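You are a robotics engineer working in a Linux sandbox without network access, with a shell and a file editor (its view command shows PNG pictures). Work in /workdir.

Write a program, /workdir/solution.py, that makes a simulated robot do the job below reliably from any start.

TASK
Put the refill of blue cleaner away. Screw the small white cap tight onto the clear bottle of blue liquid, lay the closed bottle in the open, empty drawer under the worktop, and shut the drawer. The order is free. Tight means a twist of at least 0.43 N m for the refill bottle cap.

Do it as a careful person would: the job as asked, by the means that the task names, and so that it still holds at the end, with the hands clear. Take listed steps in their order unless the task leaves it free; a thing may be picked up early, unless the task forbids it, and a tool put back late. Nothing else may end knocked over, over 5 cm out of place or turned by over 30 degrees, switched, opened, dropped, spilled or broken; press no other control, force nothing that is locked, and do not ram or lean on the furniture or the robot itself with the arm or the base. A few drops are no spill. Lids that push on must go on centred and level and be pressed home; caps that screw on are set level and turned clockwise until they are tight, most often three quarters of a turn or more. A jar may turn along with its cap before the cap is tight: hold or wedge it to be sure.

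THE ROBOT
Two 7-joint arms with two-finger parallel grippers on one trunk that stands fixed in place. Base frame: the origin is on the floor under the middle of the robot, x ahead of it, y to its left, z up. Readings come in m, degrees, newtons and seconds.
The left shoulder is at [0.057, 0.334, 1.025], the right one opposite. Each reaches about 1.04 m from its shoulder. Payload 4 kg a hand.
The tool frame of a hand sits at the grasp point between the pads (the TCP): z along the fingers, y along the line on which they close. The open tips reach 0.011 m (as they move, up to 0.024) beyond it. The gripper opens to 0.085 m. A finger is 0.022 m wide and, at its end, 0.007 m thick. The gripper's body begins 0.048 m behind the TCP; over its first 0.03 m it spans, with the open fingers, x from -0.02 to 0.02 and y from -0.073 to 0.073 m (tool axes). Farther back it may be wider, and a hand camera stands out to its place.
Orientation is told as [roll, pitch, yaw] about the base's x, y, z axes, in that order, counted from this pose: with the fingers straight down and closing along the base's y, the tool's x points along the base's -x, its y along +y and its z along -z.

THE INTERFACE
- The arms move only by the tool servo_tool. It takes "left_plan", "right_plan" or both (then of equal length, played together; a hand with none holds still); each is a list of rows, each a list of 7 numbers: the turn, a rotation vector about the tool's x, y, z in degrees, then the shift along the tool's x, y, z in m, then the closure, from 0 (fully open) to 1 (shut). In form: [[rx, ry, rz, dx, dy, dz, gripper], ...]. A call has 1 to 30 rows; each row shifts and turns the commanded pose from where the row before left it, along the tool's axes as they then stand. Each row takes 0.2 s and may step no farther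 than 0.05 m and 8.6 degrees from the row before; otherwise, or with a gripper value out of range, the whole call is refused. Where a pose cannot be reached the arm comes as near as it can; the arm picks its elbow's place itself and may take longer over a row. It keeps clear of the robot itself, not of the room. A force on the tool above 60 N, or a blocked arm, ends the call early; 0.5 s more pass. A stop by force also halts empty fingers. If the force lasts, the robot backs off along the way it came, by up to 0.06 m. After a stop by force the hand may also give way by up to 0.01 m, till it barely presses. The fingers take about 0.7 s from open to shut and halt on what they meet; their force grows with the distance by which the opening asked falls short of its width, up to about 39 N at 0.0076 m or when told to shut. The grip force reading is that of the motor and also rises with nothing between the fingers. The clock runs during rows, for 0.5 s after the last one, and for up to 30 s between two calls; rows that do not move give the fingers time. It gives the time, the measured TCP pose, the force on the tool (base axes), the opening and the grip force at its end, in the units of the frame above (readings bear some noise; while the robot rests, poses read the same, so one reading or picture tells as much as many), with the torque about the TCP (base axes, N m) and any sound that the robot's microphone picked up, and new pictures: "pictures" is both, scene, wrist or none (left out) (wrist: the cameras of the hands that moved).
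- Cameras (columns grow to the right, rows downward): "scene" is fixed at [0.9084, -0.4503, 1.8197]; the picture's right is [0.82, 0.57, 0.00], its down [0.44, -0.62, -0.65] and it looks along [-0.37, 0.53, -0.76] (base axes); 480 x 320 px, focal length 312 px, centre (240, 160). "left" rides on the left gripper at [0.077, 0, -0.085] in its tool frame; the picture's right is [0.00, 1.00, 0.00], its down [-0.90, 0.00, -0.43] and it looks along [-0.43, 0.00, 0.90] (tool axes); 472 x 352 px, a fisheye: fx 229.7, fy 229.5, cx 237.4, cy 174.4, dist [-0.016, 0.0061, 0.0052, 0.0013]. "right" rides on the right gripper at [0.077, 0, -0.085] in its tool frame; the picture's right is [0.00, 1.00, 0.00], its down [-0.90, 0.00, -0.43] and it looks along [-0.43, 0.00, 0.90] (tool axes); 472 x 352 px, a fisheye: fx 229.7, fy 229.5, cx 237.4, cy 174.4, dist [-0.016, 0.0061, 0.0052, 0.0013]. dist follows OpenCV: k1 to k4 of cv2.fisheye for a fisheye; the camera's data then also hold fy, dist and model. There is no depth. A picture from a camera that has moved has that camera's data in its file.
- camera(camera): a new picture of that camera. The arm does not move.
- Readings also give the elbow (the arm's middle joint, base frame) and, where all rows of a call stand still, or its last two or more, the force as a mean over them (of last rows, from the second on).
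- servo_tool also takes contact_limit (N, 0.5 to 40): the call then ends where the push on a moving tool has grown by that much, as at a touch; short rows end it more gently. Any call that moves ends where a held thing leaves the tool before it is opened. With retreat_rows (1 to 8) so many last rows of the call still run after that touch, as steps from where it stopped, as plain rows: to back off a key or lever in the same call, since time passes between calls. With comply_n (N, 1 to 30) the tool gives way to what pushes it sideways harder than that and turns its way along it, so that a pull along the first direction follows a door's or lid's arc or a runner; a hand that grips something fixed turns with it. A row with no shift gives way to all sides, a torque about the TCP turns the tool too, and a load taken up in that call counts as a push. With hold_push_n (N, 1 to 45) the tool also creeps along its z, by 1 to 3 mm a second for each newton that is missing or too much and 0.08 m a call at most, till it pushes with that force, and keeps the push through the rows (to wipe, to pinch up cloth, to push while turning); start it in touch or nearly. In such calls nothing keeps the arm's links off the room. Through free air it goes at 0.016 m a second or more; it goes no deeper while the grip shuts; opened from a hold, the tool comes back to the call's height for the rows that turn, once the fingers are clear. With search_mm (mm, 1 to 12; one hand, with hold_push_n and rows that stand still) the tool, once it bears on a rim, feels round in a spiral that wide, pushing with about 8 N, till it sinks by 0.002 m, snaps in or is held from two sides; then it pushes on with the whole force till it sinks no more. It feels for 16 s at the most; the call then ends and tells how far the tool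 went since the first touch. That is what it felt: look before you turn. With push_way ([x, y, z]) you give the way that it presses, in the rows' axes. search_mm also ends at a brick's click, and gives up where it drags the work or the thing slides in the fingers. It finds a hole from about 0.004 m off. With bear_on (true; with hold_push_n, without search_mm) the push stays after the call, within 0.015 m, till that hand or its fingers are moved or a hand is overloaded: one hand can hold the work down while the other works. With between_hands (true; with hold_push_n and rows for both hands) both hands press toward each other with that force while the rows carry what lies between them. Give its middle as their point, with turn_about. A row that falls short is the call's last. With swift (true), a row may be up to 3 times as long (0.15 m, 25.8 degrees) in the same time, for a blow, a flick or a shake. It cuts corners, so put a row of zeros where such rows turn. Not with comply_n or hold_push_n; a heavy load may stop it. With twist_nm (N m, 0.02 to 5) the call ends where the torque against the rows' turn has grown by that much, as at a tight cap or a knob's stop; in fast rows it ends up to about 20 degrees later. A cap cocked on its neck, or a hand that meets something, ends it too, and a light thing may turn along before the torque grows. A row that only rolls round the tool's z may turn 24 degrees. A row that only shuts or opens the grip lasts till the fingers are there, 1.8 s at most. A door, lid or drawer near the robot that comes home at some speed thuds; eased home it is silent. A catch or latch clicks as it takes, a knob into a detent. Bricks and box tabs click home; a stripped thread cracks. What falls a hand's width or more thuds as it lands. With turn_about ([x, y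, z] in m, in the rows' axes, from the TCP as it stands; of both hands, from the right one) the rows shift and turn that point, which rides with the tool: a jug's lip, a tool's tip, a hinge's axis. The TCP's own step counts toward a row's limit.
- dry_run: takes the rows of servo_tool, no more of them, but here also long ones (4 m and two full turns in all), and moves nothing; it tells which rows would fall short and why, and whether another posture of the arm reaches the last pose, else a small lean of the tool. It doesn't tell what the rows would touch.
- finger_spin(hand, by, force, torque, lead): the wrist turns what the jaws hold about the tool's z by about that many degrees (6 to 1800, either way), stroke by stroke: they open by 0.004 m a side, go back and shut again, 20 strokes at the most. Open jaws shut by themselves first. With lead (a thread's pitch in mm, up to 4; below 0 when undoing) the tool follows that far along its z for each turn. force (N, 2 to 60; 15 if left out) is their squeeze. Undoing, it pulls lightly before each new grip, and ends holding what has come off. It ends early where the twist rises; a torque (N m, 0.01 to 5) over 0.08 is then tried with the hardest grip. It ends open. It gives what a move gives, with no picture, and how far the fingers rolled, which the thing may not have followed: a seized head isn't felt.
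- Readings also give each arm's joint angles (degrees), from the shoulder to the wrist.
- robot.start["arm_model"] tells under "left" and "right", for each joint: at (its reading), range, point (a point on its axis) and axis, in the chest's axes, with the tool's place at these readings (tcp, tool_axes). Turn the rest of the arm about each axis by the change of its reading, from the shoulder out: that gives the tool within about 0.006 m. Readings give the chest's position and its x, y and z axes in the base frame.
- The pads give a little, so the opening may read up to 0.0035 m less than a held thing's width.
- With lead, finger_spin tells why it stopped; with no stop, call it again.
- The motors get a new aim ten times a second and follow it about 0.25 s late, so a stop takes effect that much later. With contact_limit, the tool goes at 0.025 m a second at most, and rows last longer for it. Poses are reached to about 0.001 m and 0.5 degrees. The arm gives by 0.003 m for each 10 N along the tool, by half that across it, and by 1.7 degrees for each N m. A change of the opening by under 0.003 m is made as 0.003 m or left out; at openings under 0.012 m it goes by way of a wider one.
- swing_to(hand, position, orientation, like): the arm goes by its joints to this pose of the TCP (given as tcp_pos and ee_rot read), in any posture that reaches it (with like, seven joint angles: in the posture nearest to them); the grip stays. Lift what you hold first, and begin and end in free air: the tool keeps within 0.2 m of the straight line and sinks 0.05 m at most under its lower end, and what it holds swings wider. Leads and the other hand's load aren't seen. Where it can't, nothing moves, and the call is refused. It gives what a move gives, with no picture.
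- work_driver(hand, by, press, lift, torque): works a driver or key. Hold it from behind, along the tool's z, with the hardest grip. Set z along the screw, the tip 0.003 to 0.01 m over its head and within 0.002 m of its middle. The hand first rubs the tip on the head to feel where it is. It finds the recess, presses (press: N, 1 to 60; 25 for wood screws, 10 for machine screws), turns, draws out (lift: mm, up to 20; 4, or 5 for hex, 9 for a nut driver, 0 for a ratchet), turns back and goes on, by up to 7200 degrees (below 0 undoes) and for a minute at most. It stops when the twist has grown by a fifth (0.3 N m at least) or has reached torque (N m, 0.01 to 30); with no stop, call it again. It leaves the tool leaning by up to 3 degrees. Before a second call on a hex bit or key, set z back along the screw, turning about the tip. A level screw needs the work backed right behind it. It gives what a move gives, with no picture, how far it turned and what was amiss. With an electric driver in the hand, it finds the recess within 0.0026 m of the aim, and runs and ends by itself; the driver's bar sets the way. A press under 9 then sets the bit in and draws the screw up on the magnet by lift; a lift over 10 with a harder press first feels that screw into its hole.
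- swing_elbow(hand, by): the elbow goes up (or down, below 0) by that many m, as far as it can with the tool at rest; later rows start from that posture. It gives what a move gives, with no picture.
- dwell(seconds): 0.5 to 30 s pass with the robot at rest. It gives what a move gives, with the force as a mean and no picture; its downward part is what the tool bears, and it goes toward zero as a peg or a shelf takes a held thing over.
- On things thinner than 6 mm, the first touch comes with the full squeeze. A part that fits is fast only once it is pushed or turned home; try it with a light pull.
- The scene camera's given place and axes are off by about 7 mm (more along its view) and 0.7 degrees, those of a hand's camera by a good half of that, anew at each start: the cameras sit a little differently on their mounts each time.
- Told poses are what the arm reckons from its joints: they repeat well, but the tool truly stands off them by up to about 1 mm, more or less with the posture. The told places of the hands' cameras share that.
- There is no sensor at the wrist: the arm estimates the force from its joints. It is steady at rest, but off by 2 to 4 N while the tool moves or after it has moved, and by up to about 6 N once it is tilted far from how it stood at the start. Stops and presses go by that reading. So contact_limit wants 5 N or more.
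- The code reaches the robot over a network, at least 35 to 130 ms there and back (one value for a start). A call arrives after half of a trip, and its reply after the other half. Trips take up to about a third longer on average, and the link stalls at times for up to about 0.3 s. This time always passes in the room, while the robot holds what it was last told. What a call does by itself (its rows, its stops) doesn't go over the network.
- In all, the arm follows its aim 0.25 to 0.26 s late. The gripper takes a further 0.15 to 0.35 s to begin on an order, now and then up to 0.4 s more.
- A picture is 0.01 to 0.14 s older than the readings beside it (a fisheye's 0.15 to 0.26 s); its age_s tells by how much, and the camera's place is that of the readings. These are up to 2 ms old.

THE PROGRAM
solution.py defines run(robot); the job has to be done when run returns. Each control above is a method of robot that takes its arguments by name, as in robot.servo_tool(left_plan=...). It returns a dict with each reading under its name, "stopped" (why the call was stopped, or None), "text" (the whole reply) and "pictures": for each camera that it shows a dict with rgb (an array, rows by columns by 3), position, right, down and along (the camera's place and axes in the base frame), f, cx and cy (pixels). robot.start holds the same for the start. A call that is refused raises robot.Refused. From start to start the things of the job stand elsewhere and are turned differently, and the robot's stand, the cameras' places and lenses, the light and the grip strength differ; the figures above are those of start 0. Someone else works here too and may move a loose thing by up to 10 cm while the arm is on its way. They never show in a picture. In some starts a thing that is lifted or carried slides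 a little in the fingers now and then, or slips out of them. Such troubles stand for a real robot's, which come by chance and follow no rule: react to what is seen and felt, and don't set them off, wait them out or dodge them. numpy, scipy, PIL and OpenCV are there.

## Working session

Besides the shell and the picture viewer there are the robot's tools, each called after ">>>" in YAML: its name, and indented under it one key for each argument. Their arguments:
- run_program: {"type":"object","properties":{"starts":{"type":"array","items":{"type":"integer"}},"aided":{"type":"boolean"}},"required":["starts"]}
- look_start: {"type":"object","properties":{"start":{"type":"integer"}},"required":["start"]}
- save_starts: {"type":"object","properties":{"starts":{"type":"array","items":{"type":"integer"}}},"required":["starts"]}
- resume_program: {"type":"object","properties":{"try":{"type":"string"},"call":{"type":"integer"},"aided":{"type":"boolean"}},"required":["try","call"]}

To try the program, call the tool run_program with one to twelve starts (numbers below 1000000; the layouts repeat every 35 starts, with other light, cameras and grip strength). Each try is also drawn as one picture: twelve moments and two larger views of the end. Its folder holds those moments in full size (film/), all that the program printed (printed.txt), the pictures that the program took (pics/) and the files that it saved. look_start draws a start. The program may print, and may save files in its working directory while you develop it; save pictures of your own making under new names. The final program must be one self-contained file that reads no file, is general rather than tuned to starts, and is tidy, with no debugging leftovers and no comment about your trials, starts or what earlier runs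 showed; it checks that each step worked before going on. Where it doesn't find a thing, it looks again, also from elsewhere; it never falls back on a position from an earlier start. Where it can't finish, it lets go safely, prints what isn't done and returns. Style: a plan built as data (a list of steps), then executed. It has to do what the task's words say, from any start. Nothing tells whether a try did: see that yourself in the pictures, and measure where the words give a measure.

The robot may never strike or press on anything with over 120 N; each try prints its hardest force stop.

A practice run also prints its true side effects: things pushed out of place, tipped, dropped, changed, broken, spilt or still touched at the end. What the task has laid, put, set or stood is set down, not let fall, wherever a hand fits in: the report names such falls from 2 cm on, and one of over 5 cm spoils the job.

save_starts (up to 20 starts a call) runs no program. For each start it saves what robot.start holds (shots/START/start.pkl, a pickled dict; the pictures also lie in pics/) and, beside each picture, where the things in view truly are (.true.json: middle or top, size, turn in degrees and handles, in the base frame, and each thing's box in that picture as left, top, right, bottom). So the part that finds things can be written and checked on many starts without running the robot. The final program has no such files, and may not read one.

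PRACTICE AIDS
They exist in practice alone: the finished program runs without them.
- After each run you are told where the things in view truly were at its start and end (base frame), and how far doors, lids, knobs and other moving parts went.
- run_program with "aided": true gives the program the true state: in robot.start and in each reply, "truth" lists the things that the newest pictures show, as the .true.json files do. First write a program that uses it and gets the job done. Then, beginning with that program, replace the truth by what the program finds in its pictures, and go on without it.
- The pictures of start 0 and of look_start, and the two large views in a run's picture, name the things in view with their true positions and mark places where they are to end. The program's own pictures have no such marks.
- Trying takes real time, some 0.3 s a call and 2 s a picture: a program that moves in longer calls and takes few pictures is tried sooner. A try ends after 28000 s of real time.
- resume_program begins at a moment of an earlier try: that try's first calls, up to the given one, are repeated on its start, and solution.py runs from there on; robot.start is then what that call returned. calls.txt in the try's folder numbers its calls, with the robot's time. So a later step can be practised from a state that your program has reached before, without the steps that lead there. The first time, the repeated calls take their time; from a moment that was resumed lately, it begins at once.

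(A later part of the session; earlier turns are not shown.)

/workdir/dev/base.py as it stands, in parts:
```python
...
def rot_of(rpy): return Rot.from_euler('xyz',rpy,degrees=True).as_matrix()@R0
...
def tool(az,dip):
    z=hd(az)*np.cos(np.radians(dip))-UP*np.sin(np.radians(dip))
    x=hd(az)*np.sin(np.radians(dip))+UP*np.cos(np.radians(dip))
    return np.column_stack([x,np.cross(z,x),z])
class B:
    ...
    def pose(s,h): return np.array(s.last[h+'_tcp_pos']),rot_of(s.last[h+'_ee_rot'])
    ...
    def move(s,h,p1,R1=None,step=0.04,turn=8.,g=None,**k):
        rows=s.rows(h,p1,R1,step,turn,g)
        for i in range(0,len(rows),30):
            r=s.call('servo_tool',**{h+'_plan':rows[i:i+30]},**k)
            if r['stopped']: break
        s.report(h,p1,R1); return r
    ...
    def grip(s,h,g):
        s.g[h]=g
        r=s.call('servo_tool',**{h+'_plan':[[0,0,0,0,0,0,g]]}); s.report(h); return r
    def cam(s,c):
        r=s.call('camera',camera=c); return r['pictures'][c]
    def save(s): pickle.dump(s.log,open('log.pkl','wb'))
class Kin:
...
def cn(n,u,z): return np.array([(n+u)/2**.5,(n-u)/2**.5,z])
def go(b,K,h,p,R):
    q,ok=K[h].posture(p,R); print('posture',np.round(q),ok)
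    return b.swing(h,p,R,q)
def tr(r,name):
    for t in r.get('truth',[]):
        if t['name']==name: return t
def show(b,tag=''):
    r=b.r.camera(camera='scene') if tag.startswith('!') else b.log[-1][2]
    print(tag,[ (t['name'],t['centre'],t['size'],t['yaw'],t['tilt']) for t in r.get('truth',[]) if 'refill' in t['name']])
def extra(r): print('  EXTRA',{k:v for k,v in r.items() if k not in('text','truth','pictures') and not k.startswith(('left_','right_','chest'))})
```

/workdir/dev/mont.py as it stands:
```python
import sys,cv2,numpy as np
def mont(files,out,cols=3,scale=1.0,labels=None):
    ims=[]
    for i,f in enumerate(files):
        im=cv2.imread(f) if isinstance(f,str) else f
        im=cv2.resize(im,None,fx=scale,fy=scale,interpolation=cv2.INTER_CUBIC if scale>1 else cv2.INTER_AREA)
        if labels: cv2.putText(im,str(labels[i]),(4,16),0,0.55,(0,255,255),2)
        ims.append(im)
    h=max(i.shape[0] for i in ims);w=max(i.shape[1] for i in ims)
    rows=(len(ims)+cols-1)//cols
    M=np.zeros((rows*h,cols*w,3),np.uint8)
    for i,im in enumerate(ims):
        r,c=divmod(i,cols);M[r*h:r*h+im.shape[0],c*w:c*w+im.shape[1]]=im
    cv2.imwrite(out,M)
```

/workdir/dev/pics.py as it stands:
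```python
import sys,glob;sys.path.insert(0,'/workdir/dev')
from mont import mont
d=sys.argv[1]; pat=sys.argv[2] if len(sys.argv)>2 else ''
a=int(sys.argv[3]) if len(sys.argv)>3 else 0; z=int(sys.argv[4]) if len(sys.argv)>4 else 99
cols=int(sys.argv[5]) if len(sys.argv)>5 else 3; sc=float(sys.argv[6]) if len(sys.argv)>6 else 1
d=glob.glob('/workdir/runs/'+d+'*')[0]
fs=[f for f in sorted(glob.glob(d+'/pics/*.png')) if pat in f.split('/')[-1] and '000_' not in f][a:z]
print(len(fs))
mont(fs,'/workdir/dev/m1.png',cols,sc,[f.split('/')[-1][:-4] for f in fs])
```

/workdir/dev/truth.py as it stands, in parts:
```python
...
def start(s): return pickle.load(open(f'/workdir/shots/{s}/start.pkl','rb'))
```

```bash
cd /workdir; cut -c1-330 runs/007_start1/printed.txt
```

```text
0 0.002 touch tcp [  2.4  -0.3 -11.3] F [-0.6, -0.4, 2.5] cap [0.582, 0.223, 1.101] 0 bot [0.579, 0.224, 1.006] 0 stopped in row 9 (left hand): the force on the tool changed by as much as was asked; the commanded pose now lies on the row's line, as far along as th t 52.6
1 0.002 touch tcp [  0.2  -1.9 -11.2] F [0.0, -1.2, 2.7] cap [0.579, 0.222, 1.101] 1 bot [0.58, 0.224, 1.006] 0 stopped in row 10 (left hand): the force on the tool changed by as much as was asked; the commanded pose now lies on the row's line, as far along as t t 57.4
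0 -0.002 touch tcp [ -0.9   0.7 -11.5] F [1.8, -0.6, 2.3] cap [0.578, 0.224, 1.101] 1 bot [0.579, 0.224, 1.006] 1 stopped in row 10 (left hand): the force on the tool changed by as much as was asked; the commanded pose now lies on the row's line, as far along as t t 62.3
0 0.003 touch tcp [  3.2  -0.7 -14.9] F [1.7, -1.4, 2.1] cap [0.582, 0.223, 1.097] 0 bot [0.579, 0.224, 1.006] 0 stopped in row 11 (left hand): the force on the tool changed by as much as was asked; the commanded pose now lies on the row's line, as far along as t t 67.3
1 0.003 touch tcp [-0.4 -3.2 -1.8] F [1.7, 1.1, 4.7] cap [0.579, 0.22, 1.11] 0 bot [0.579, 0.224, 1.006] 0 stopped in row 3 (left hand): the force on the tool changed by as much as was asked; the commanded pose now lies on the row's line, as far along as th t 71.0
   search tcp [  2.5  -1.3 -19.2] F [1.4, -0.1, 2.1] cap [0.581, 0.222, 1.097] 0 bot [0.579, 0.224, 1.006] 0 stopped in row 3 (left hand): it sank and bears again, or is held from two sides; the commanded pose is now the measured one t 77.2
[('the left tool went since the first touch', [0.0029, 0.0017, -0.017])]
0 -0.003 touch tcp [ -1.3   0.7 -15.4] F [2.8, 1.4, 1.7] cap [0.577, 0.224, 1.101] 1 bot [0.578, 0.224, 1.006] 1 stopped in row 11 (left hand): the force on the tool changed by as much as was asked; the commanded pose now lies on the row's line, as far along as t t 82.6
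1 -0.003 touch tcp [ 1.1  2.7 -6.4] F [-0.1, 1.2, 0.0] cap [0.58, 0.226, 1.11] 0 bot [0.579, 0.224, 1.006] 0 stopped in row 7 (left hand): the force on the tool changed by as much as was asked; the commanded pose now lies on the row's line, as far along as th t 87.2
   search tcp [  0.6   1.6 -15.7] F [1.0, -1.6, 2.2] cap [0.579, 0.225, 1.101] 0 bot [0.579, 0.224, 1.006] 0 stopped in row 3 (left hand): it sank and bears again, or is held from two sides; the commanded pose is now the measured one t 89.9
[('the left tool went since the first touch', [0.0, -0.001, -0.0091])]
0 0.005 touch tcp [ 4.6 -0.8 -6.1] F [0.3, -2.5, 2.1] cap [0.583, 0.223, 1.11] 0 bot [0.579, 0.225, 1.006] 0 stopped in row 6 (left hand): the force on the tool changed by as much as was asked; the commanded pose now lies on the row's line, as far along as th t 94.1
   search tcp [  0.8   1.6 -15.9] F [-0.3, -2.2, 4.0] cap [0.579, 0.225, 1.101] 0 bot [0.579, 0.225, 1.006] 0 stopped in row 3 (left hand): it sank and bears again, or is held from two sides; the commanded pose is now the measured one t 101.3
[('the left tool went since the first touch', [-0.0038, 0.0031, -0.0094])]
1 0.005 touch tcp [-1.3 -3.8 -5.2] F [1.1, 0.2, 1.6] cap [0.577, 0.22, 1.111] 0 bot [0.579, 0.225, 1.006] 0 stopped in row 5 (left hand): the force on the tool changed by as much as was asked; the commanded pose now lies on the row's line, as far along as th t 105.2
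   search tcp [  1.9   0.7 -15.7] F [1.9, -0.5, 2.1] cap [0.58, 0.224, 1.101] 0 bot [0.58, 0.225, 1.006] 0 stopped in row 3 (left hand): it sank and bears again, or is held from two sides; the commanded pose is now the measured one t 113.4
[('the left tool went since the first touch', [0.003, 0.0047, -0.0092])]
1 -0.007 touch tcp [ 1.8  6.6 -6.2] F [2.2, -2.1, 3.8] cap [0.58, 0.23, 1.11] 0 bot [0.58, 0.224, 1.006] 0 stopped in row 7 (left hand): the force on the tool changed by as much as was asked; the commanded pose now lies on the row's line, as far along as th t 117.8
   search tcp [ -1.1   2.4 -16.2] F [0.8, -1.8, 2.1] cap [0.577, 0.226, 1.1] 0 bot [0.58, 0.224, 1.006] 0 stopped in row 3 (left hand): it sank and bears again, or is held from two sides; the commanded pose is now the measured one t 129.9
[('the left tool went since the first touch', [-0.0028, -0.0036, -0.0099])]
```

```bash
cd /workdir; cat > dev/e6.py <<'E'
def run(robot):
    b=B(robot); b.last=robot.dwell(seconds=0.5); b.g={'left':0.2,'right':1.}
    st=pickle.loads(ST); K={h:Kin(st,h) for h in('left','right')}
    try:
        p,R=b.pose('left')
        b.move('left',p+[0,0,0.05],R,g=0.)
        b.move('left',[0.40,0.40,1.2],R)
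        p,R=b.pose('right'); R=tool(48,0)
        b.grip('right',0.); b.cam('right');show(b)
        b.move('right',p+[0,0,0.02],R,step=0.01); b.cam('right');show(b)
        b.move('right',[p[0],p[1],0.985],R,step=0.01); b.cam('right');show(b)
        b.grip('right',1.); show(b)
        b.move('right',[p[0],p[1],1.02],R,step=0.01);b.cam('right'); show(b)
        b.move('right',cn(0.50,0.50,1.04),tool(25,0),step=0.02); show(b)
        go(b,K,'right',cn(0.32,0.555,0.98),tool(45,90)); b.cam('right'); show(b); b.cam('scene')
        b.move('right',cn(0.31,0.555,0.69),tool(45,90),step=0.02); b.cam('right');show(b)
        r=b.move('right',cn(0.31,0.555,0.64),tool(45,90),step=0.003,contact_limit=6); b.cam('right');show(b); b.cam('scene')
        b.grip('right',0.);b.cam('right');show(b)
        b.move('right',cn(0.31,0.555,0.90),tool(45,90),step=0.02); b.cam('right');show(b)
        go(b,K,'right',cn(0.03,0.555,0.86),tool(45,40)); b.grip('right',1.); b.cam('right');show(b)
        b.move('right',cn(0.03,0.555,0.695),tool(45,40),step=0.02); b.cam('right');b.cam('scene')
        r=b.move('right',cn(0.13,0.555,0.695),tool(45,40),step=0.005,contact_limit=5); b.cam('right');print(tr(b.log[-1][2],'second sink unit drawer'))
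        r=b.move('right',cn(0.42,0.555,0.695),tool(45,25),step=0.012); b.cam('right');print(tr(b.log[-1][2],'second sink unit drawer'));show(b)
        r=b.move('right',cn(0.53,0.555,0.695),tool(45,25),step=0.004,contact_limit=15);extra(r); b.cam('right');print(tr(b.log[-1][2],'second sink unit drawer'));b.cam('scene');show(b)
        b.move('right',cn(0.3,0.555,0.8),tool(45,25),step=0.02); b.cam('right')
    finally:
        b.save()
E
python3 -c "
import pickle
d=pickle.load(open('shots/1/start.pkl','rb'))
print('ST='+repr(pickle.dumps({k:d[k] for k in ('arm_model','chest position','chest axes')})))" > dev/st.py
cat dev/base.py dev/st.py dev/e6.py > solution.py
```

```text
(no output)
```

>>> resume_program:
  try: "004_start1"
  call: 42
  aided: true

```text
start 1: the program ran to its end; ended at 167 s after 40 calls; force stops 0; side effects: none; picture: runs/008_start1/film.png
truly, at the start (base frame, m): refill bottle middle [0.745, 0.039, 1.006], turned 99.0 degrees; second sink unit drawer inside top [0.669, -0.116, 0.622], turned -45.0 degrees; second sink unit drawer middle [0.623, -0.162, 0.643], slid to 0.4 (shut 0.0, open 0.475); refill bottle cap middle [0.603, 0.15, 0.918], turned 45.0 degrees; tea mug middle [0.501, 0.387, 0.957], turned -125.0 degrees
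truly, at the end (base frame, m): refill bottle middle [0.943, 0.147, 0.658], turned 135.0 degrees; second sink unit drawer middle [0.906, 0.121, 0.643], slid to -0.0 (shut 0.0, open 0.475); tea mug middle [0.501, 0.387, 0.957], turned -125.0 degrees; soap pump middle [0.578, 0.551, 1.045], slid to -0.0 (shut 0.0, open 0.013); nail brush middle [0.708, 0.326, 0.927], turned 25.0 degrees; top sink unit drawer middle [0.906, 0.121, 0.788], slid to 0.0 (shut 0.0, open 0.475)
truly, parts that move: second sink unit drawer slides from 0 (shut) to 475 (open) mm: 400 at the start, -0 to 400 on the way, -0 at the end; soap pump slides from 0 (shut) to 13 (open) mm: -0 at the start, -0 to -0 on the way, -0 at the end; top sink unit drawer slides from 0 (shut) to 475 (open) mm: 0 at the start, 0 to 0 on the way, 0 at the end; third sink unit drawer slides from 0 (shut) to 475 (open) mm: 0 at the start, 0 to 0 on the way, 0 at the end
 0.3] [-0.1  0.1  0.1] F [5.0, 1.2, 0.9] T [-0.28, 0.52, 0.58] w 0.0 25.4 q [-79.1, 94.2, -57.7, 131.2, -36.7, -22.4, 145.7] el [0.131, -0.7441, 0.9992] stop stopped in row 15 (right hand): the force on the tool changed by as much as was asked; the commanded pose now lies on the row's line, as far along as the tool got
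{'name': 'second sink unit drawer', 'centre': [0.625, -0.16, 0.643], 'handles': [[0.451, -0.334, 0.659]], 'moves': 'slides', 'axis': [-0.71, -0.71, 0.0], 'now': 0.3969, 'shut_open': [0.0, 0.475]}
right t 158.5 p [ 0.6891 -0.0967  0.6935] err [-0.3 -1.2 -1.5] [-0.2 -0.4 -0. ] F [-0.3, -2.7, 1.8] T [-0.29, 0.34, 0.59] w 0.0 21.3 q [-38.4, 115.8, -79.9, 99.4, -22.0, -27.9, 134.0] el [0.3532, -0.5749, 0.8469] stop None
{'name': 'second sink unit drawer', 'centre': [0.854, 0.069, 0.643], 'handles': [[0.68, -0.105, 0.659]], 'moves': 'slides', 'axis': [-0.71, -0.71, 0.0], 'now': 0.0729, 'shut_open': [0.0, 0.475]}
 [('refill bottle', [0.891, 0.096, 0.658], [0.074, 0.072, 0.192], 135.0, 90), ('refill bottle cap', [0.956, 0.16, 0.658], [0.039, 0.039, 0.016], -45.0, 90)]
right t 163.4 p [ 0.7405 -0.0451  0.6952] err [-26.7 -27.4   0.2] [-0.2 -0.2 -0.1] F [2.4, 0.4, 1.2] T [-0.39, 0.29, 0.43] w 0.0 25.1 q [-27.7, 113.5, -82.7, 87.9, -23.6, -25.0, 131.9] el [0.399, -0.5201, 0.8621] stop stopped in row 21 (right hand): the force on the tool changed by as much as was asked; the commanded pose now lies on the row's line, as far along as the tool got
  EXTRA {'stopped': "stopped in row 21 (right hand): the force on the tool changed by as much as was asked; the commanded pose now lies on the row's line, as far along as the tool got", 'time_s': 163.4, "right joints allow a turn about the tool's z of": [330.0, -280.0], 'heard': 'click', 'stopped in row 21 (right hand)': "the force on the tool changed by as much as was asked; the commanded pose now lies on the row's line, as far along as the tool got"}
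{'name': 'second sink unit drawer', 'centre': [0.906, 0.121, 0.643], 'handles': [[0.732, -0.053, 0.659]], 'moves': 'slides', 'axis': [-0.71, -0.71, 0.0], 'now': -0.0, 'shut_open': [0.0, 0.475]}
 [('refill bottle', [0.943, 0.147, 0.658], [0.074, 0.072, 0.192], 135.0, 90), ('refill bottle cap', [1.008, 0.212, 0.658], [0.039, 0.039, 0.016], -45.0, 90)]
right t 166.5 p [ 0.6054 -0.1818  0.7982] err [ 0.8 -1.5 -1.8] [0.1 0.1 0. ] F [4.2, 1.3, 0.9] T [-0.22, 0.48, 0.59] w 0.0 25.5 q [-54.6, 102.7, -78.6, 121.4, -29.6, -31.6, 130.5] el [0.2901, -0.6719, 0.938] stop None
```

```bash
cd /workdir; cut -c1-300 runs/008_start1/printed.txt; python3 dev/pics.py 008 '' 0 20 4 0.85
```

```text
left t 105.1 p [0.5796 0.2243 1.1607] err [0.2 0.2 0.6] [ 0.1  0.1 -0. ] F [2.1, -0.2, 0.2] T [0.01, 0.55, 0.05] w 0.0851 0.0 q [2.8, 33.9, -22.9, 40.6, 13.2, 106.5, 78.6] el [0.2919, 0.3252, 1.3759] stop None
left t 107.3 p [0.3986 0.3999 1.1995] err [-1.4 -0.1 -0.5] [ 0.1  0.1 -0. ] F [2.0, 0.0, 0.9] T [-0.05, 0.32, 0.04] w 0.0851 0.1 q [-28.7, 5.5, -19.1, 72.9, 1.5, 101.2, 106.8] el [0.0909, 0.3531, 1.444] stop None
right t 108.7 p [0.5804 0.2256 1.0025] err None None F [4.1, 2.4, 2.0] T [-0.51, 0.27, 0.62] w 0.0851 0.1 q [41.8, 51.4, -6.2, 105.4, 2.5, -66.8, 4.0] el [0.3081, -0.115, 1.2878] stop None
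 [('refill bottle', [0.579, 0.223, 1.006], [0.074, 0.072, 0.192], 123.0, 0), ('refill bottle cap', [0.579, 0.223, 1.098], [0.039, 0.039, 0.016], -35.0, 0)]
right t 109.7 p [0.5803 0.2257 1.0219] err [-0.1  0.1 -0.4] [ 0.5 -0.   0.2] F [5.1, 2.0, -0.2] T [-0.18, 0.06, 0.8] w 0.0851 0.1 q [41.2, 48.7, -6.6, 105.5, 3.2, -63.8, 3.2] el [0.3009, -0.126, 1.3029] stop None
 [('refill bottle', [0.579, 0.223, 1.006], [0.074, 0.072, 0.192], 123.0, 0), ('refill bottle cap', [0.579, 0.223, 1.098], [0.039, 0.039, 0.016], -35.0, 0)]
right t 111.2 p [0.5801 0.2251 0.9856] err [-0.3 -0.5  0.6] [ 0.  -0.2 -0.1] F [4.9, 2.2, 1.7] T [-0.52, 0.11, 0.87] w 0.0851 0.0 q [41.7, 53.2, -6.2, 105.3, 2.7, -67.9, 4.1] el [0.3151, -0.1099, 1.277] stop None
 [('refill bottle', [0.579, 0.223, 1.006], [0.074, 0.072, 0.192], 123.0, 0), ('refill bottle cap', [0.579, 0.223, 1.098], [0.039, 0.039, 0.016], -35.0, 0)]
right t 113.1 p [0.5804 0.225  0.9855] err None None F [4.9, 2.2, 1.6] T [-0.51, 0.22, 0.74] w 0.0605 31.0 q [41.9, 53.2, -6.2, 105.3, 2.1, -67.9, 4.3] el [0.314, -0.109, 1.2779] stop None
 [('refill bottle', [0.581, 0.225, 1.006], [0.074, 0.072, 0.192], 123.0, 0), ('refill bottle cap', [0.581, 0.225, 1.098], [0.039, 0.039, 0.016], -35.0, 0)]
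right t 114.5 p [0.5806 0.226  1.0189] err [ 0.2  0.4 -1.1] [ 0.2  0.1 -0.2] F [4.2, 2.6, -4.7] T [-0.11, 0.13, 0.55] w 0.0605 30.6 q [41.4, 49.2, -6.6, 105.4, 2.8, -64.4, 4.0] el [0.302, -0.1242, 1.2999] stop None
 [('refill bottle', [0.581, 0.225, 1.04], [0.074, 0.072, 0.192], 124.0, 0), ('refill bottle cap', [0.58, 0.225, 1.131], [0.039, 0.039, 0.016], -34.0, 0)]
right t 117.8 p [ 7.0610e-01 -9.0000e-04  1.0398e+00] err [-1.  -0.9 -0.2] [-0.1 -0.   0.1] F [4.0, 1.1, -3.7] T [-0.33, 0.12, 0.45] w 0.06 30.7 q [27.9, 43.8, -0.6, 112.8, -3.7, -66.7, 1.7] el [0.32, -0.1988, 1.329] stop None
 [('refill bottle', [0.704, -0.002, 1.054], [0.074, 0.072, 0.192], 102.0, 4), ('refill bottle cap', [0.699, -0.005, 1.145], [0.039, 0.039, 0.016], -57.0, 4)]
posture [16. 40.  0. 60.  0. 80. 29.] True
right t 125.9 p [ 0.6184 -0.166   0.9798] err [-0.3  0.2 -0.2] [ 0.  -0.1  0.2] F [1.7, 0.5, -4.8] T [-0.26, 0.24, 0.07] w 0.06 30.2 q [16.4, 40.4, 0.3, 59.8, -0.1, 79.8, 28.7] el [0.3229, -0.2578, 1.345] stop None
 [('refill bottle', [0.642, -0.142, 0.999], [0.074, 0.072, 0.192], 127.0, 52), ('refill bottle cap', [0.693, -0.092, 1.056], [0.039, 0.039, 0.016], -39.0, 52)]
right t 129.7 p [ 0.6124 -0.1725  0.6903] err [0.8 0.7 0.3] [-0.1 -0.   0.1] F [-0.5, 1.4, -2.6] T [-0.29, -0.04, 0.07] w 0.06 29.6 q [15.6, 60.1, -0.4, 78.1, 0.7, 41.8, 28.5] el [0.4131, -0.237, 1.2341] stop None
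 [('refill bottle', [0.636, -0.149, 0.71], [0.074, 0.072, 0.192], 127.0, 52), ('refill bottle cap', [0.687, -0.098, 0.766], [0.039, 0.039, 0.016], -40.0, 52)]
right t 131.1 p [ 0.6122 -0.1723  0.688 ] err [ 0.6  0.9 48. ] [ 0.  -0.1  0.1] F [-0.2, 0.7, -1.6] T [-0.22, 0.22, 0.08] w 0.06 30.1 q [15.6, 60.4, -0.5, 77.9, 0.7, 41.7, 28.5] el [0.4141, -0.2371, 1.232] stop stopped in row 3 (right hand): the force on the tool changed by as much as was asked; the
 [('refill bottle', [0.636, -0.149, 0.707], [0.074, 0.072, 0.192], 127.0, 52), ('refill bottle cap', [0.688, -0.098, 0.763], [0.039, 0.039, 0.016], -40.0, 52)]
right t 132.7 p [ 0.6123 -0.1723  0.6881] err None None F [-0.3, 0.3, 0.2] T [-0.21, 0.08, 0.13] w 0.0851 0.1 q [15.5, 60.4, -0.6, 77.9, 0.9, 41.7, 28.9] el [0.4141, -0.2371, 1.232] stop None
 [('refill bottle', [0.66, -0.135, 0.658], [0.074, 0.072, 0.192], 135.0, 90), ('refill bottle cap', [0.725, -0.071, 0.658], [0.039, 0.039, 0.016], -45.0, 90)]
right t 135.6 p [ 0.6108 -0.1737  0.9012] err [-0.8 -0.5  1.2] [-0.1  0.1  0.1] F [0.4, 0.2, -2.2] T [-0.06, 0.2, 0.0] w 0.0851 0.0 q [15.0, 42.4, -1.4, 71.1, 1.1, 66.4, 28.4] el [0.335, -0.2621, 1.3362] stop None
 [('refill bottle', [0.66, -0.135, 0.658], [0.074, 0.072, 0.192], 135.0, 90), ('refill bottle cap', [0.725, -0.071, 0.658], [0.039, 0.039, 0.016], -45.0, 90)]
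posture [-49.  35.   0. 138. -80.  51. 171.] True
right t 143.6 p [ 0.4143 -0.3716  0.8605] err [ 0.6 -0.4  0.5] [ 0.3 -0.  -0.1] F [4.3, 3.1, 0.8] T [-0.42, 0.39, 0.22] w 0.0851 0.0 q [-48.1, 34.6, 0.5, 137.7, -80.0, 51.2, 170.0] el [0.216, -0.5122, 1.3711] stop None
right t 145.2 p [ 0.4138 -0.3715  0.86  ] err None None F [2.0, 2.0, 0.8] T [-0.47, 0.37, 0.17] w 0.0 24.7 q [-48.1, 34.7, 0.5, 137.8, -80.2, 51.2, 170.2] el [0.216, -0.5122, 1.3711] stop None
 [('refill bottle', [0.66, -0.135, 0.658], [0.074, 0.072, 0.192], 135.0, 90)]
right t 148.4 p [ 0.4136 -0.3703  0.6953] err [-0.1  0.9  0.3] [-0.1  0.1  0.1] F [2.7, 1.6, 1.3] T [-0.52, 0.45, 0.34] w 0.0 25.2 q [-88.2, 88.6, -51.2, 132.0, -41.9, -11.9, 156.0] el [0.0661, -0.7508, 1.0401] stop None
right t 152.2 p [ 0.4585 -0.327   0.6953] err [-25.9 -26.5   0.3] [-0.1  0.1  0.1] F [5.0, 1.2, 0.9] T [-0.28, 0.52, 0.58] w 0.0 25.4 q [-79.1, 94.2, -57.7, 131.2, -36.7, -22.4, 145.7] el [0.131, -0.7441, 0.9992] stop stopped in row 15 (right hand): the force on the tool changed by as much as was as
{'name': 'second sink unit drawer', 'centre': [0.625, -0.16, 0.643], 'handles': [[0.451, -0.334, 0.659]], 'moves': 'slides', 'axis': [-0.71, -0.71, 0.0], 'now': 0.3969, 'shut_open': [0.0, 0.475]}
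right t 158.5 p [ 0.6891 -0.0967  0.6935] err [-0.3 -1.2 -1.5] [-0.2 -0.4 -0. ] F [-0.3, -2.7, 1.8] T [-0.29, 0.34, 0.59] w 0.0 21.3 q [-38.4, 115.8, -79.9, 99.4, -22.0, -27.9, 134.0] el [0.3532, -0.5749, 0.8469] stop None
{'name': 'second sink unit drawer', 'centre': [0.854, 0.069, 0.643], 'handles': [[0.68, -0.105, 0.659]], 'moves': 'slides', 'axis': [-0.71, -0.71, 0.0], 'now': 0.0729, 'shut_open': [0.0, 0.475]}
 [('refill bottle', [0.891, 0.096, 0.658], [0.074, 0.072, 0.192], 135.0, 90), ('refill bottle cap', [0.956, 0.16, 0.658], [0.039, 0.039, 0.016], -45.0, 90)]
right t 163.4 p [ 0.7405 -0.0451  0.6952] err [-26.7 -27.4   0.2] [-0.2 -0.2 -0.1] F [2.4, 0.4, 1.2] T [-0.39, 0.29, 0.43] w 0.0 25.1 q [-27.7, 113.5, -82.7, 87.9, -23.6, -25.0, 131.9] el [0.399, -0.5201, 0.8621] stop stopped in row 21 (right hand): the force on the tool changed by as much as was as
  EXTRA {'stopped': "stopped in row 21 (right hand): the force on the tool changed by as much as was asked; the commanded pose now lies on the row's line, as far along as the tool got", 'time_s': 163.4, "right joints allow a turn about the tool's z of": [330.0, -280.0], 'heard': 'click', 'stopped in
{'name': 'second sink unit drawer', 'centre': [0.906, 0.121, 0.643], 'handles': [[0.732, -0.053, 0.659]], 'moves': 'slides', 'axis': [-0.71, -0.71, 0.0], 'now': -0.0, 'shut_open': [0.0, 0.475]}
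 [('refill bottle', [0.943, 0.147, 0.658], [0.074, 0.072, 0.192], 135.0, 90), ('refill bottle cap', [1.008, 0.212, 0.658], [0.039, 0.039, 0.016], -45.0, 90)]
right t 166.5 p [ 0.6054 -0.1818  0.7982] err [ 0.8 -1.5 -1.8] [0.1 0.1 0. ] F [4.2, 1.3, 0.9] T [-0.22, 0.48, 0.59] w 0.0 25.5 q [-54.6, 102.7, -78.6, 121.4, -29.6, -31.6, 130.5] el [0.2901, -0.6719, 0.938] stop None
20
```

View /workdir/dev/m1.png

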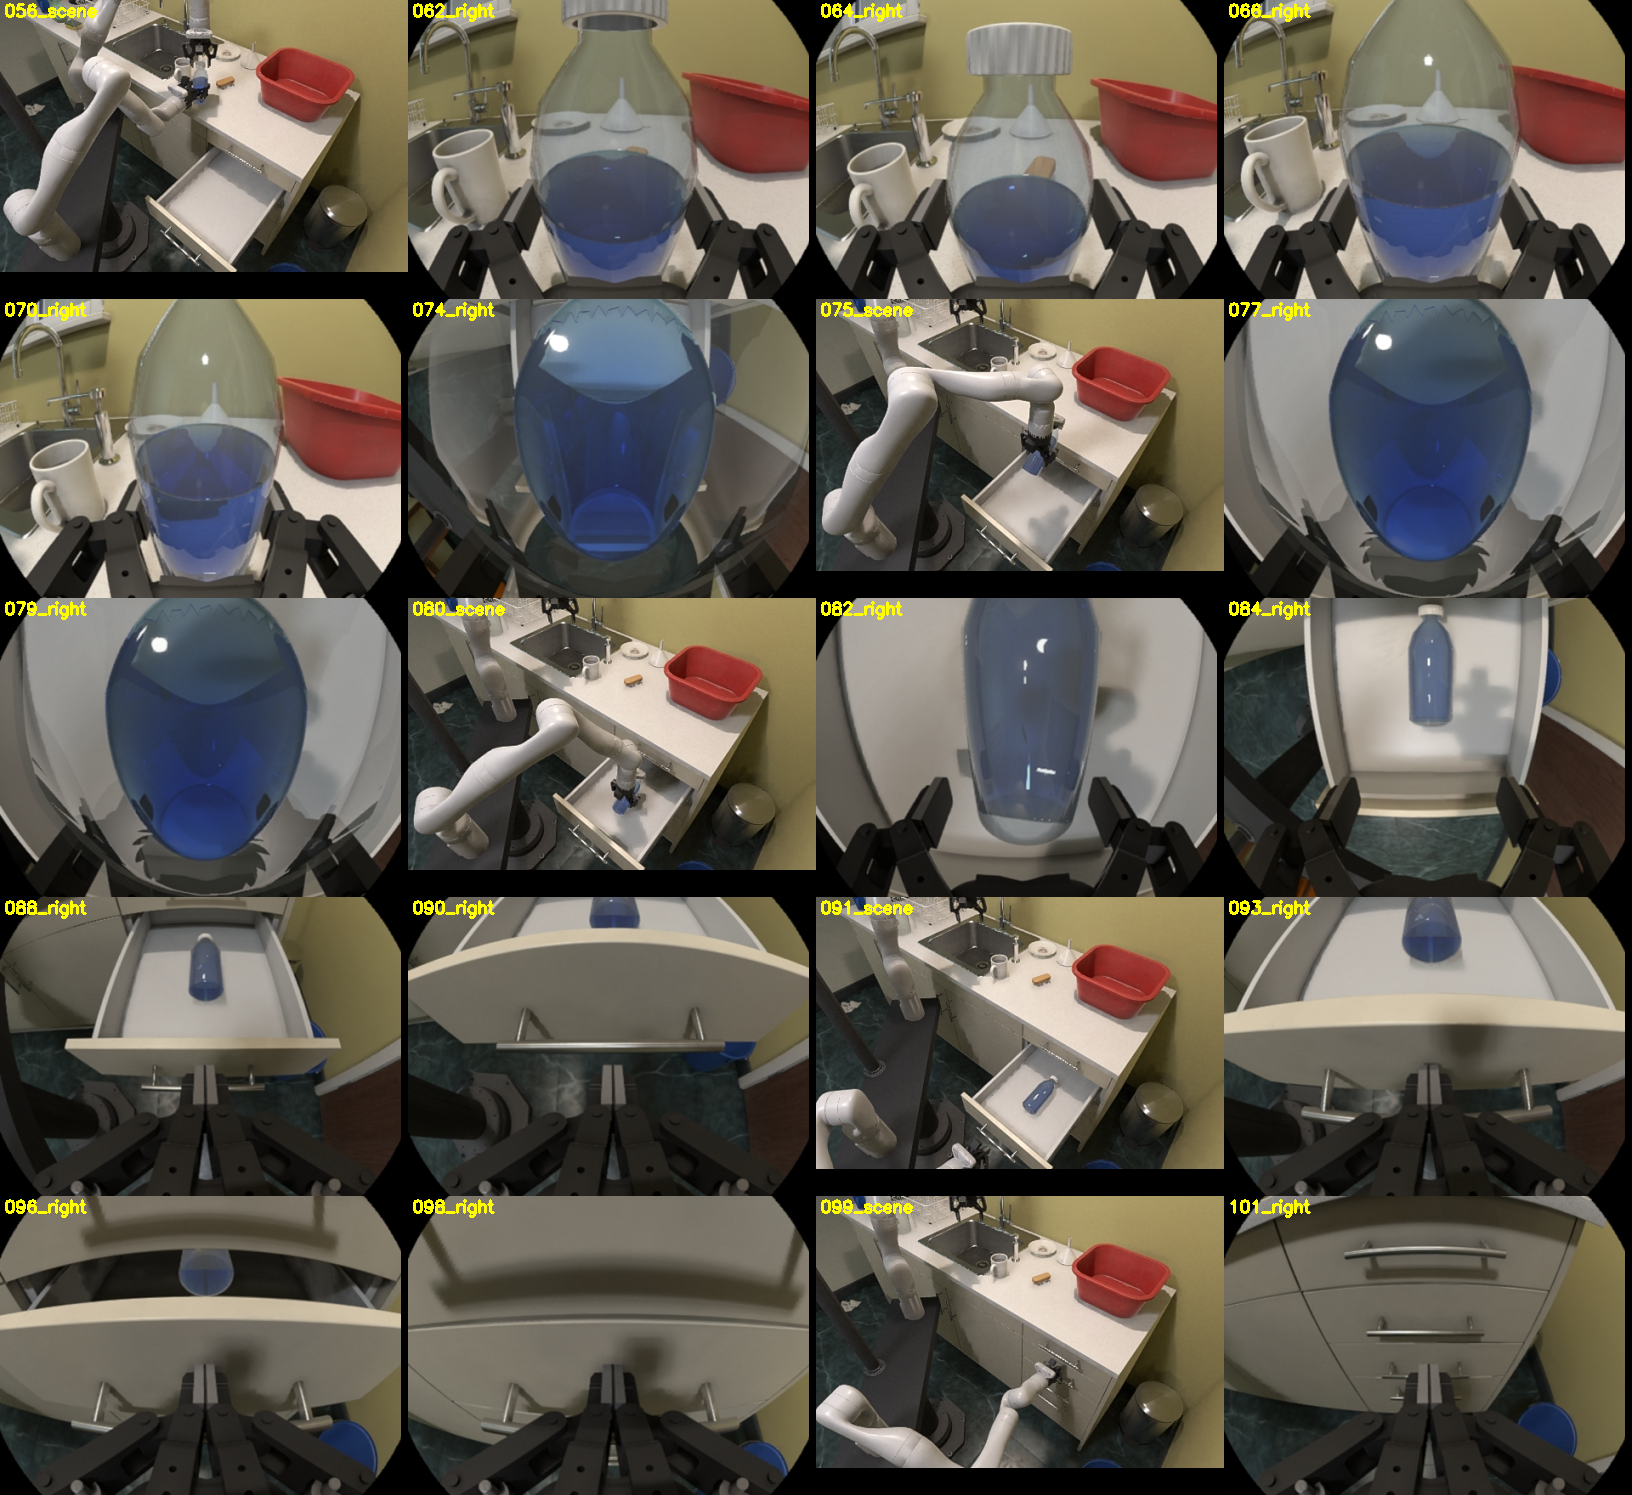

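```bash
cd /workdir; cat > dev/t2.py <<'E'
import sys;sys.path.insert(0,'dev')
from base import *;from truth import *
np.set_printoptions(precision=2,suppress=True,linewidth=170)
for s in range(10):
    d=start(s)
    for h in('left','right'):
        c=d['pictures'][h];R=rot_of(d[h+'_ee_rot'])
        print(s,h,R.T@(c['position']-np.array(d[h+'_tcp_pos']))*1000,R.T@c['along']*100,R.T@c['right']*100,c['f'],c['fy'],c['cx'],c['cy'],c['dist']*100,c['rgb'].shape)
    c=d['pictures']['scene'];print('   ',c['f'],c['cx'],c['cy'],c.get('dist'),c['rgb'].shape)
log=pickle.load(open('runs/003_start1/log.pkl','rb'))
last=None
for n,k,r in log:
    if 'left_tcp_pos' in r:last=r
    if n=='camera' and k['camera']!='scene':
        h=k['camera'];c=r['pictures'][h];R=rot_of(last[h+'_ee_rot'])
        print(h,R.T@(c['position']-np.array(last[h+'_tcp_pos']))*1000,R.T@c['along']*100,c['age_s'])
E
python3 dev/t2.py
python3 -c "
import sys;sys.path.insert(0,'dev')
from mont import mont
mont([f'shots/{i}/pics/000_right.png' for i in range(20)],'dev/m1.png',4,0.8,list(range(20)))
mont([f'shots/{i}/pics/000_left.png' for i in range(20)],'dev/m2.png',4,0.8,list(range(20)))"
```

```text
0 left [ 74.8   0.2 -84.4] [-43.    -0.06  90.28] [ -0.09 100.     0.03] 229.7 229.5 237.4 174.4 [-1.6   0.61  0.52  0.13] (352, 472, 3)
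0 right [ 75.8  -0.1 -83.6] [-43.01  -0.02  90.28] [ -0.15 100.    -0.05] 229.7 229.5 237.4 174.4 [-1.6   0.61  0.52  0.13] (352, 472, 3)
    312.1 240.0 160.0 None (320, 480, 3)
1 left [ 75.6   0.4 -84.7] [-43.04  -0.21  90.26] [ -0.04 100.     0.22] 229.7 229.5 237.4 174.4 [-1.6   0.61  0.52  0.13] (352, 472, 3)
1 right [ 76.    0.  -83.8] [-43.06  -0.29  90.25] [ -0.09 100.     0.28] 229.7 229.5 237.4 174.4 [-1.6   0.61  0.52  0.13] (352, 472, 3)
    308.8 240.0 160.0 None (320, 480, 3)
2 left [ 75.36   1.02 -84.37] [-43.16  -0.05  90.21] [ -0.12 100.    -0.01] 229.7 229.5 237.4 174.4 [-1.6   0.61  0.52  0.13] (352, 472, 3)
2 right [ 75.7   0.  -83.8] [-43.13  -0.11  90.22] [ -0.2  100.     0.03] 229.7 229.5 237.4 174.4 [-1.6   0.61  0.52  0.13] (352, 472, 3)
    289.9 240.0 160.0 None (320, 480, 3)
3 left [ 75.7   0.9 -84.7] [-42.94   0.15  90.31] [  0.1  100.    -0.12] 229.7 229.5 237.4 174.4 [-1.6   0.61  0.52  0.13] (352, 472, 3)
3 right [ 75.7    0.48 -83.9 ] [-42.94   0.12  90.31] [  0.23 100.    -0.04] 229.7 229.5 237.4 174.4 [-1.6   0.61  0.52  0.13] (352, 472, 3)
    270.1 240.0 160.0 None (320, 480, 3)
4 left [ 76.1  -1.3 -84.5] [-43.11   0.06  90.23] [ -0.14 100.    -0.13] 229.7 229.5 237.4 174.4 [-1.6   0.61  0.52  0.13] (352, 472, 3)
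4 right [ 76.7  -1.1 -83.8] [-43.09  -0.06  90.24] [ -0.14 100.     0.01] 229.7 229.5 237.4 174.4 [-1.6   0.61  0.52  0.13] (352, 472, 3)
    345.0 240.0 160.0 None (320, 480, 3)
5 left [ 76.5   -1.63 -84.5 ] [-42.97  -0.05  90.3 ] [ -0.16 100.    -0.02] 229.7 229.5 237.4 174.4 [-1.6   0.61  0.52  0.13] (352, 472, 3)
5 right [ 76.6  -1.  -83.9] [-42.91  -0.07  90.33] [ -0.26 100.    -0.04] 229.7 229.5 237.4 174.4 [-1.6   0.61  0.52  0.13] (352, 472, 3)
    305.4 240.0 160.0 None (320, 480, 3)
6 left [ 75.45   1.1  -84.27] [-43.03   0.14  90.28] [ -0.01 100.    -0.17] 229.7 229.5 237.4 174.4 [-1.6   0.61  0.52  0.13] (352, 472, 3)
6 right [ 75.75   0.63 -83.67] [-43.08   0.05  90.24] [ -0.04 100.    -0.07] 229.7 229.5 237.4 174.4 [-1.6   0.61  0.52  0.13] (352, 472, 3)
    321.4 240.0 160.0 None (320, 480, 3)
7 left [ 76.29  -1.92 -84.2 ] [-42.96  -0.14  90.3 ] [ -0.11 100.     0.1 ] 229.7 229.5 237.4 174.4 [-1.6   0.61  0.52  0.13] (352, 472, 3)
7 right [ 76.6   -0.93 -83.8 ] [-42.98  -0.24  90.3 ] [ -0.2  100.     0.18] 229.7 229.5 237.4 174.4 [-1.6   0.61  0.52  0.13] (352, 472, 3)
    301.7 240.0 160.0 None (320, 480, 3)
8 left [ 75.8   -1.13 -84.  ] [-43.    -0.01  90.28] [ -0.02 100.     0.01] 229.7 229.5 237.4 174.4 [-1.6   0.61  0.52  0.13] (352, 472, 3)
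8 right [ 76.7  -1.  -84. ] [-42.96   0.08  90.31] [ -0.04 100.    -0.1 ] 229.7 229.5 237.4 174.4 [-1.6   0.61  0.52  0.13] (352, 472, 3)
    322.8 240.0 160.0 None (320, 480, 3)
9 left [ 78.3   -0.24 -84.3 ] [-43.1   -0.03  90.24] [  0.15 100.     0.12] 229.7 229.5 237.4 174.4 [-1.6   0.61  0.52  0.13] (352, 472, 3)
9 right [ 77.5    0.13 -83.9 ] [-43.21  -0.11  90.18] [  0.05 100.     0.14] 229.7 229.5 237.4 174.4 [-1.6   0.61  0.52  0.13] (352, 472, 3)
    373.7 240.0 160.0 None (320, 480, 3)
right [ 76.3    0.23 -83.95] [-43.17   0.23  90.2 ] 0.199
left [ 77.76   0.91 -84.84] [-43.26   0.05  90.17] 0.255
left [ 77.68   1.11 -84.44] [-43.32   0.16  90.14] 0.235
left [ 77.42   0.94 -84.53] [-43.19   0.11  90.2 ] 0.241
left [ 77.55   1.   -85.23] [-43.19   0.05  90.19] 0.234
left [ 77.76  -0.49 -84.67] [-43.14  -0.03  90.22] 0.259
right [ 76.6    0.8  -84.12] [-43.01  -0.07  90.28] 0.19
right [ 75.9    0.67 -84.16] [-43.03  -0.07  90.27] 0.171
right [ 76.2   0.4 -84. ] [-43.26   0.05  90.16] 0.168
right [ 76.5    0.65 -84.15] [-42.98   0.1   90.3 ] 0.184
right [ 76.15   0.31 -83.8 ] [-43.16   0.07  90.21] 0.192
right [ 76.12   0.6  -84.19] [-43.09   0.19  90.24] 0.171
left [ 77.68  -0.62 -84.5 ] [-42.92   0.09  90.32] 0.256
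left [ 77.61  -0.65 -84.5 ] [-42.98   0.29  90.29] 0.256
right [ 76.13   0.72 -84.34] [-42.99   0.21  90.3 ] 0.171
left [ 77.31  -0.26 -84.07] [-43.1    0.18  90.24] 0.235
right [ 75.96   0.72 -84.14] [-43.1    0.02  90.24] 0.197
```

View /workdir/dev/m1.png

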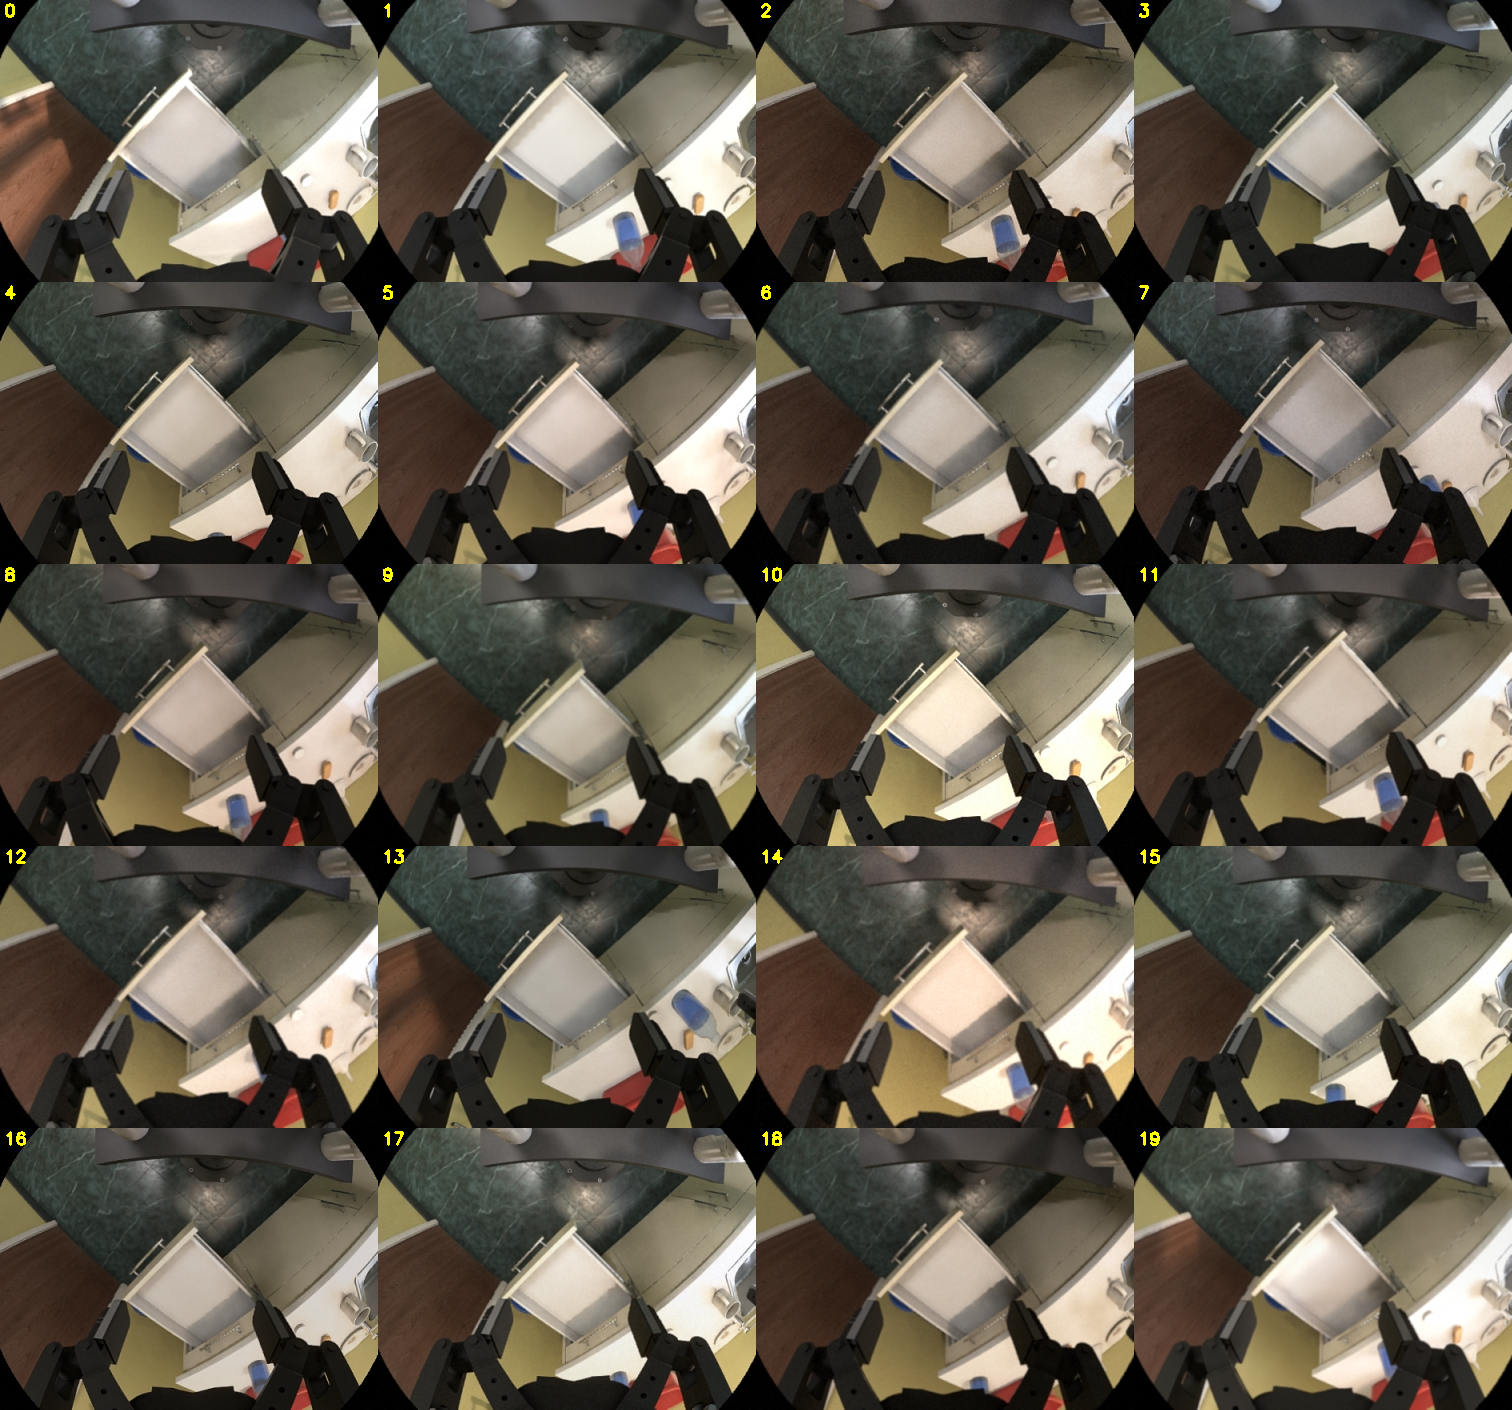

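```bash
cd /workdir; cat > dev/cam.py <<'E'
import numpy as np,json,cv2
class View:
    def __init__(s,d):
        s.rgb=d['rgb'];s.pos=np.array(d['position'],float);s.R=np.column_stack([d['right'],d['down'],d['along']])
        s.f=np.array([d['f'],d.get('fy',d['f'])]);s.c=np.array([d['cx'],d['cy']]);s.k=np.array(d['dist']) if d.get('model')=='fisheye' else None
    def proj(s,P):
        q=(np.asarray(P,float)-s.pos)@s.R
        if s.k is None: return q[...,:2]/np.maximum(q[...,2:],1e-6)*s.f+s.c
        r=np.maximum(np.hypot(q[...,0],q[...,1]),1e-9);t=np.arctan2(r,q[...,2])
        td=t*np.polyval(np.r_[s.k[::-1],1],t*t)
        return q[...,:2]*(td/r)[...,None]*s.f+s.c
    def ray(s,uv):
        m=(np.asarray(uv,float)-s.c)/s.f
        if s.k is None: q=np.concatenate([m,np.ones_like(m[...,:1])],-1)
        else:
            td=np.maximum(np.hypot(m[...,0],m[...,1]),1e-9);t=td.copy()
            for _ in range(8): t=td/np.polyval(np.r_[s.k[::-1],1],t*t)
            q=np.concatenate([m*(np.sin(t)/td)[...,None],np.cos(t)[...,None]],-1)
        q=q@s.R.T;return q/np.linalg.norm(q,axis=-1,keepdims=True)
    def hit(s,uv,z):
        d=s.ray(uv);return s.pos+d*((z-s.pos[2])/d[...,2])[...,None]
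    def sample(s,P,img=None):
        uv=s.proj(P).astype(np.float32);return cv2.remap(s.rgb if img is None else img,uv[...,0],uv[...,1],cv2.INTER_CUBIC)
def load(f):
    d=json.load(open(f.replace('.png','.json')));d['rgb']=cv2.imread(f)[...,::-1].copy();return View(d)
def CN(n,u,z):
    n,u,z=np.broadcast_arrays(n,u,z);return np.stack([(n+u)/2**.5,(n-u)/2**.5,z],-1)
E
cat > dev/t3.py <<'E'
import sys;sys.path.insert(0,'dev')
from cam import *;from mont import mont
fs=['runs/002_start1/pics/003_right.png','runs/002_start1/pics/005_right.png','runs/002_start1/pics/007_right.png','runs/008_start1/pics/088_right.png','runs/008_start1/pics/084_right.png','runs/002_start1/pics/000_right.png']
ims=[]
for f in fs:
    v=load(f)
    N,U=np.meshgrid(np.arange(0.55,0.03,-0.001),np.arange(0.28,0.83,0.001),indexing='ij')
    im=v.sample(CN(N,U,float(sys.argv[1])))[...,::-1].copy()
    for n in (0.1,0.12,0.14,0.5): im[int(round((0.55-n)*1000)),::6]=(0,0,255)
    for u in (0.335,0.355,0.375,0.735,0.755,0.775): im[::6,int(round((u-0.28)*1000))]=(0,0,255)
    ims.append(im)
mont(ims,'dev/m1.png',3)
E
python3 dev/t3.py 0.715
```

```text
(no output)
```

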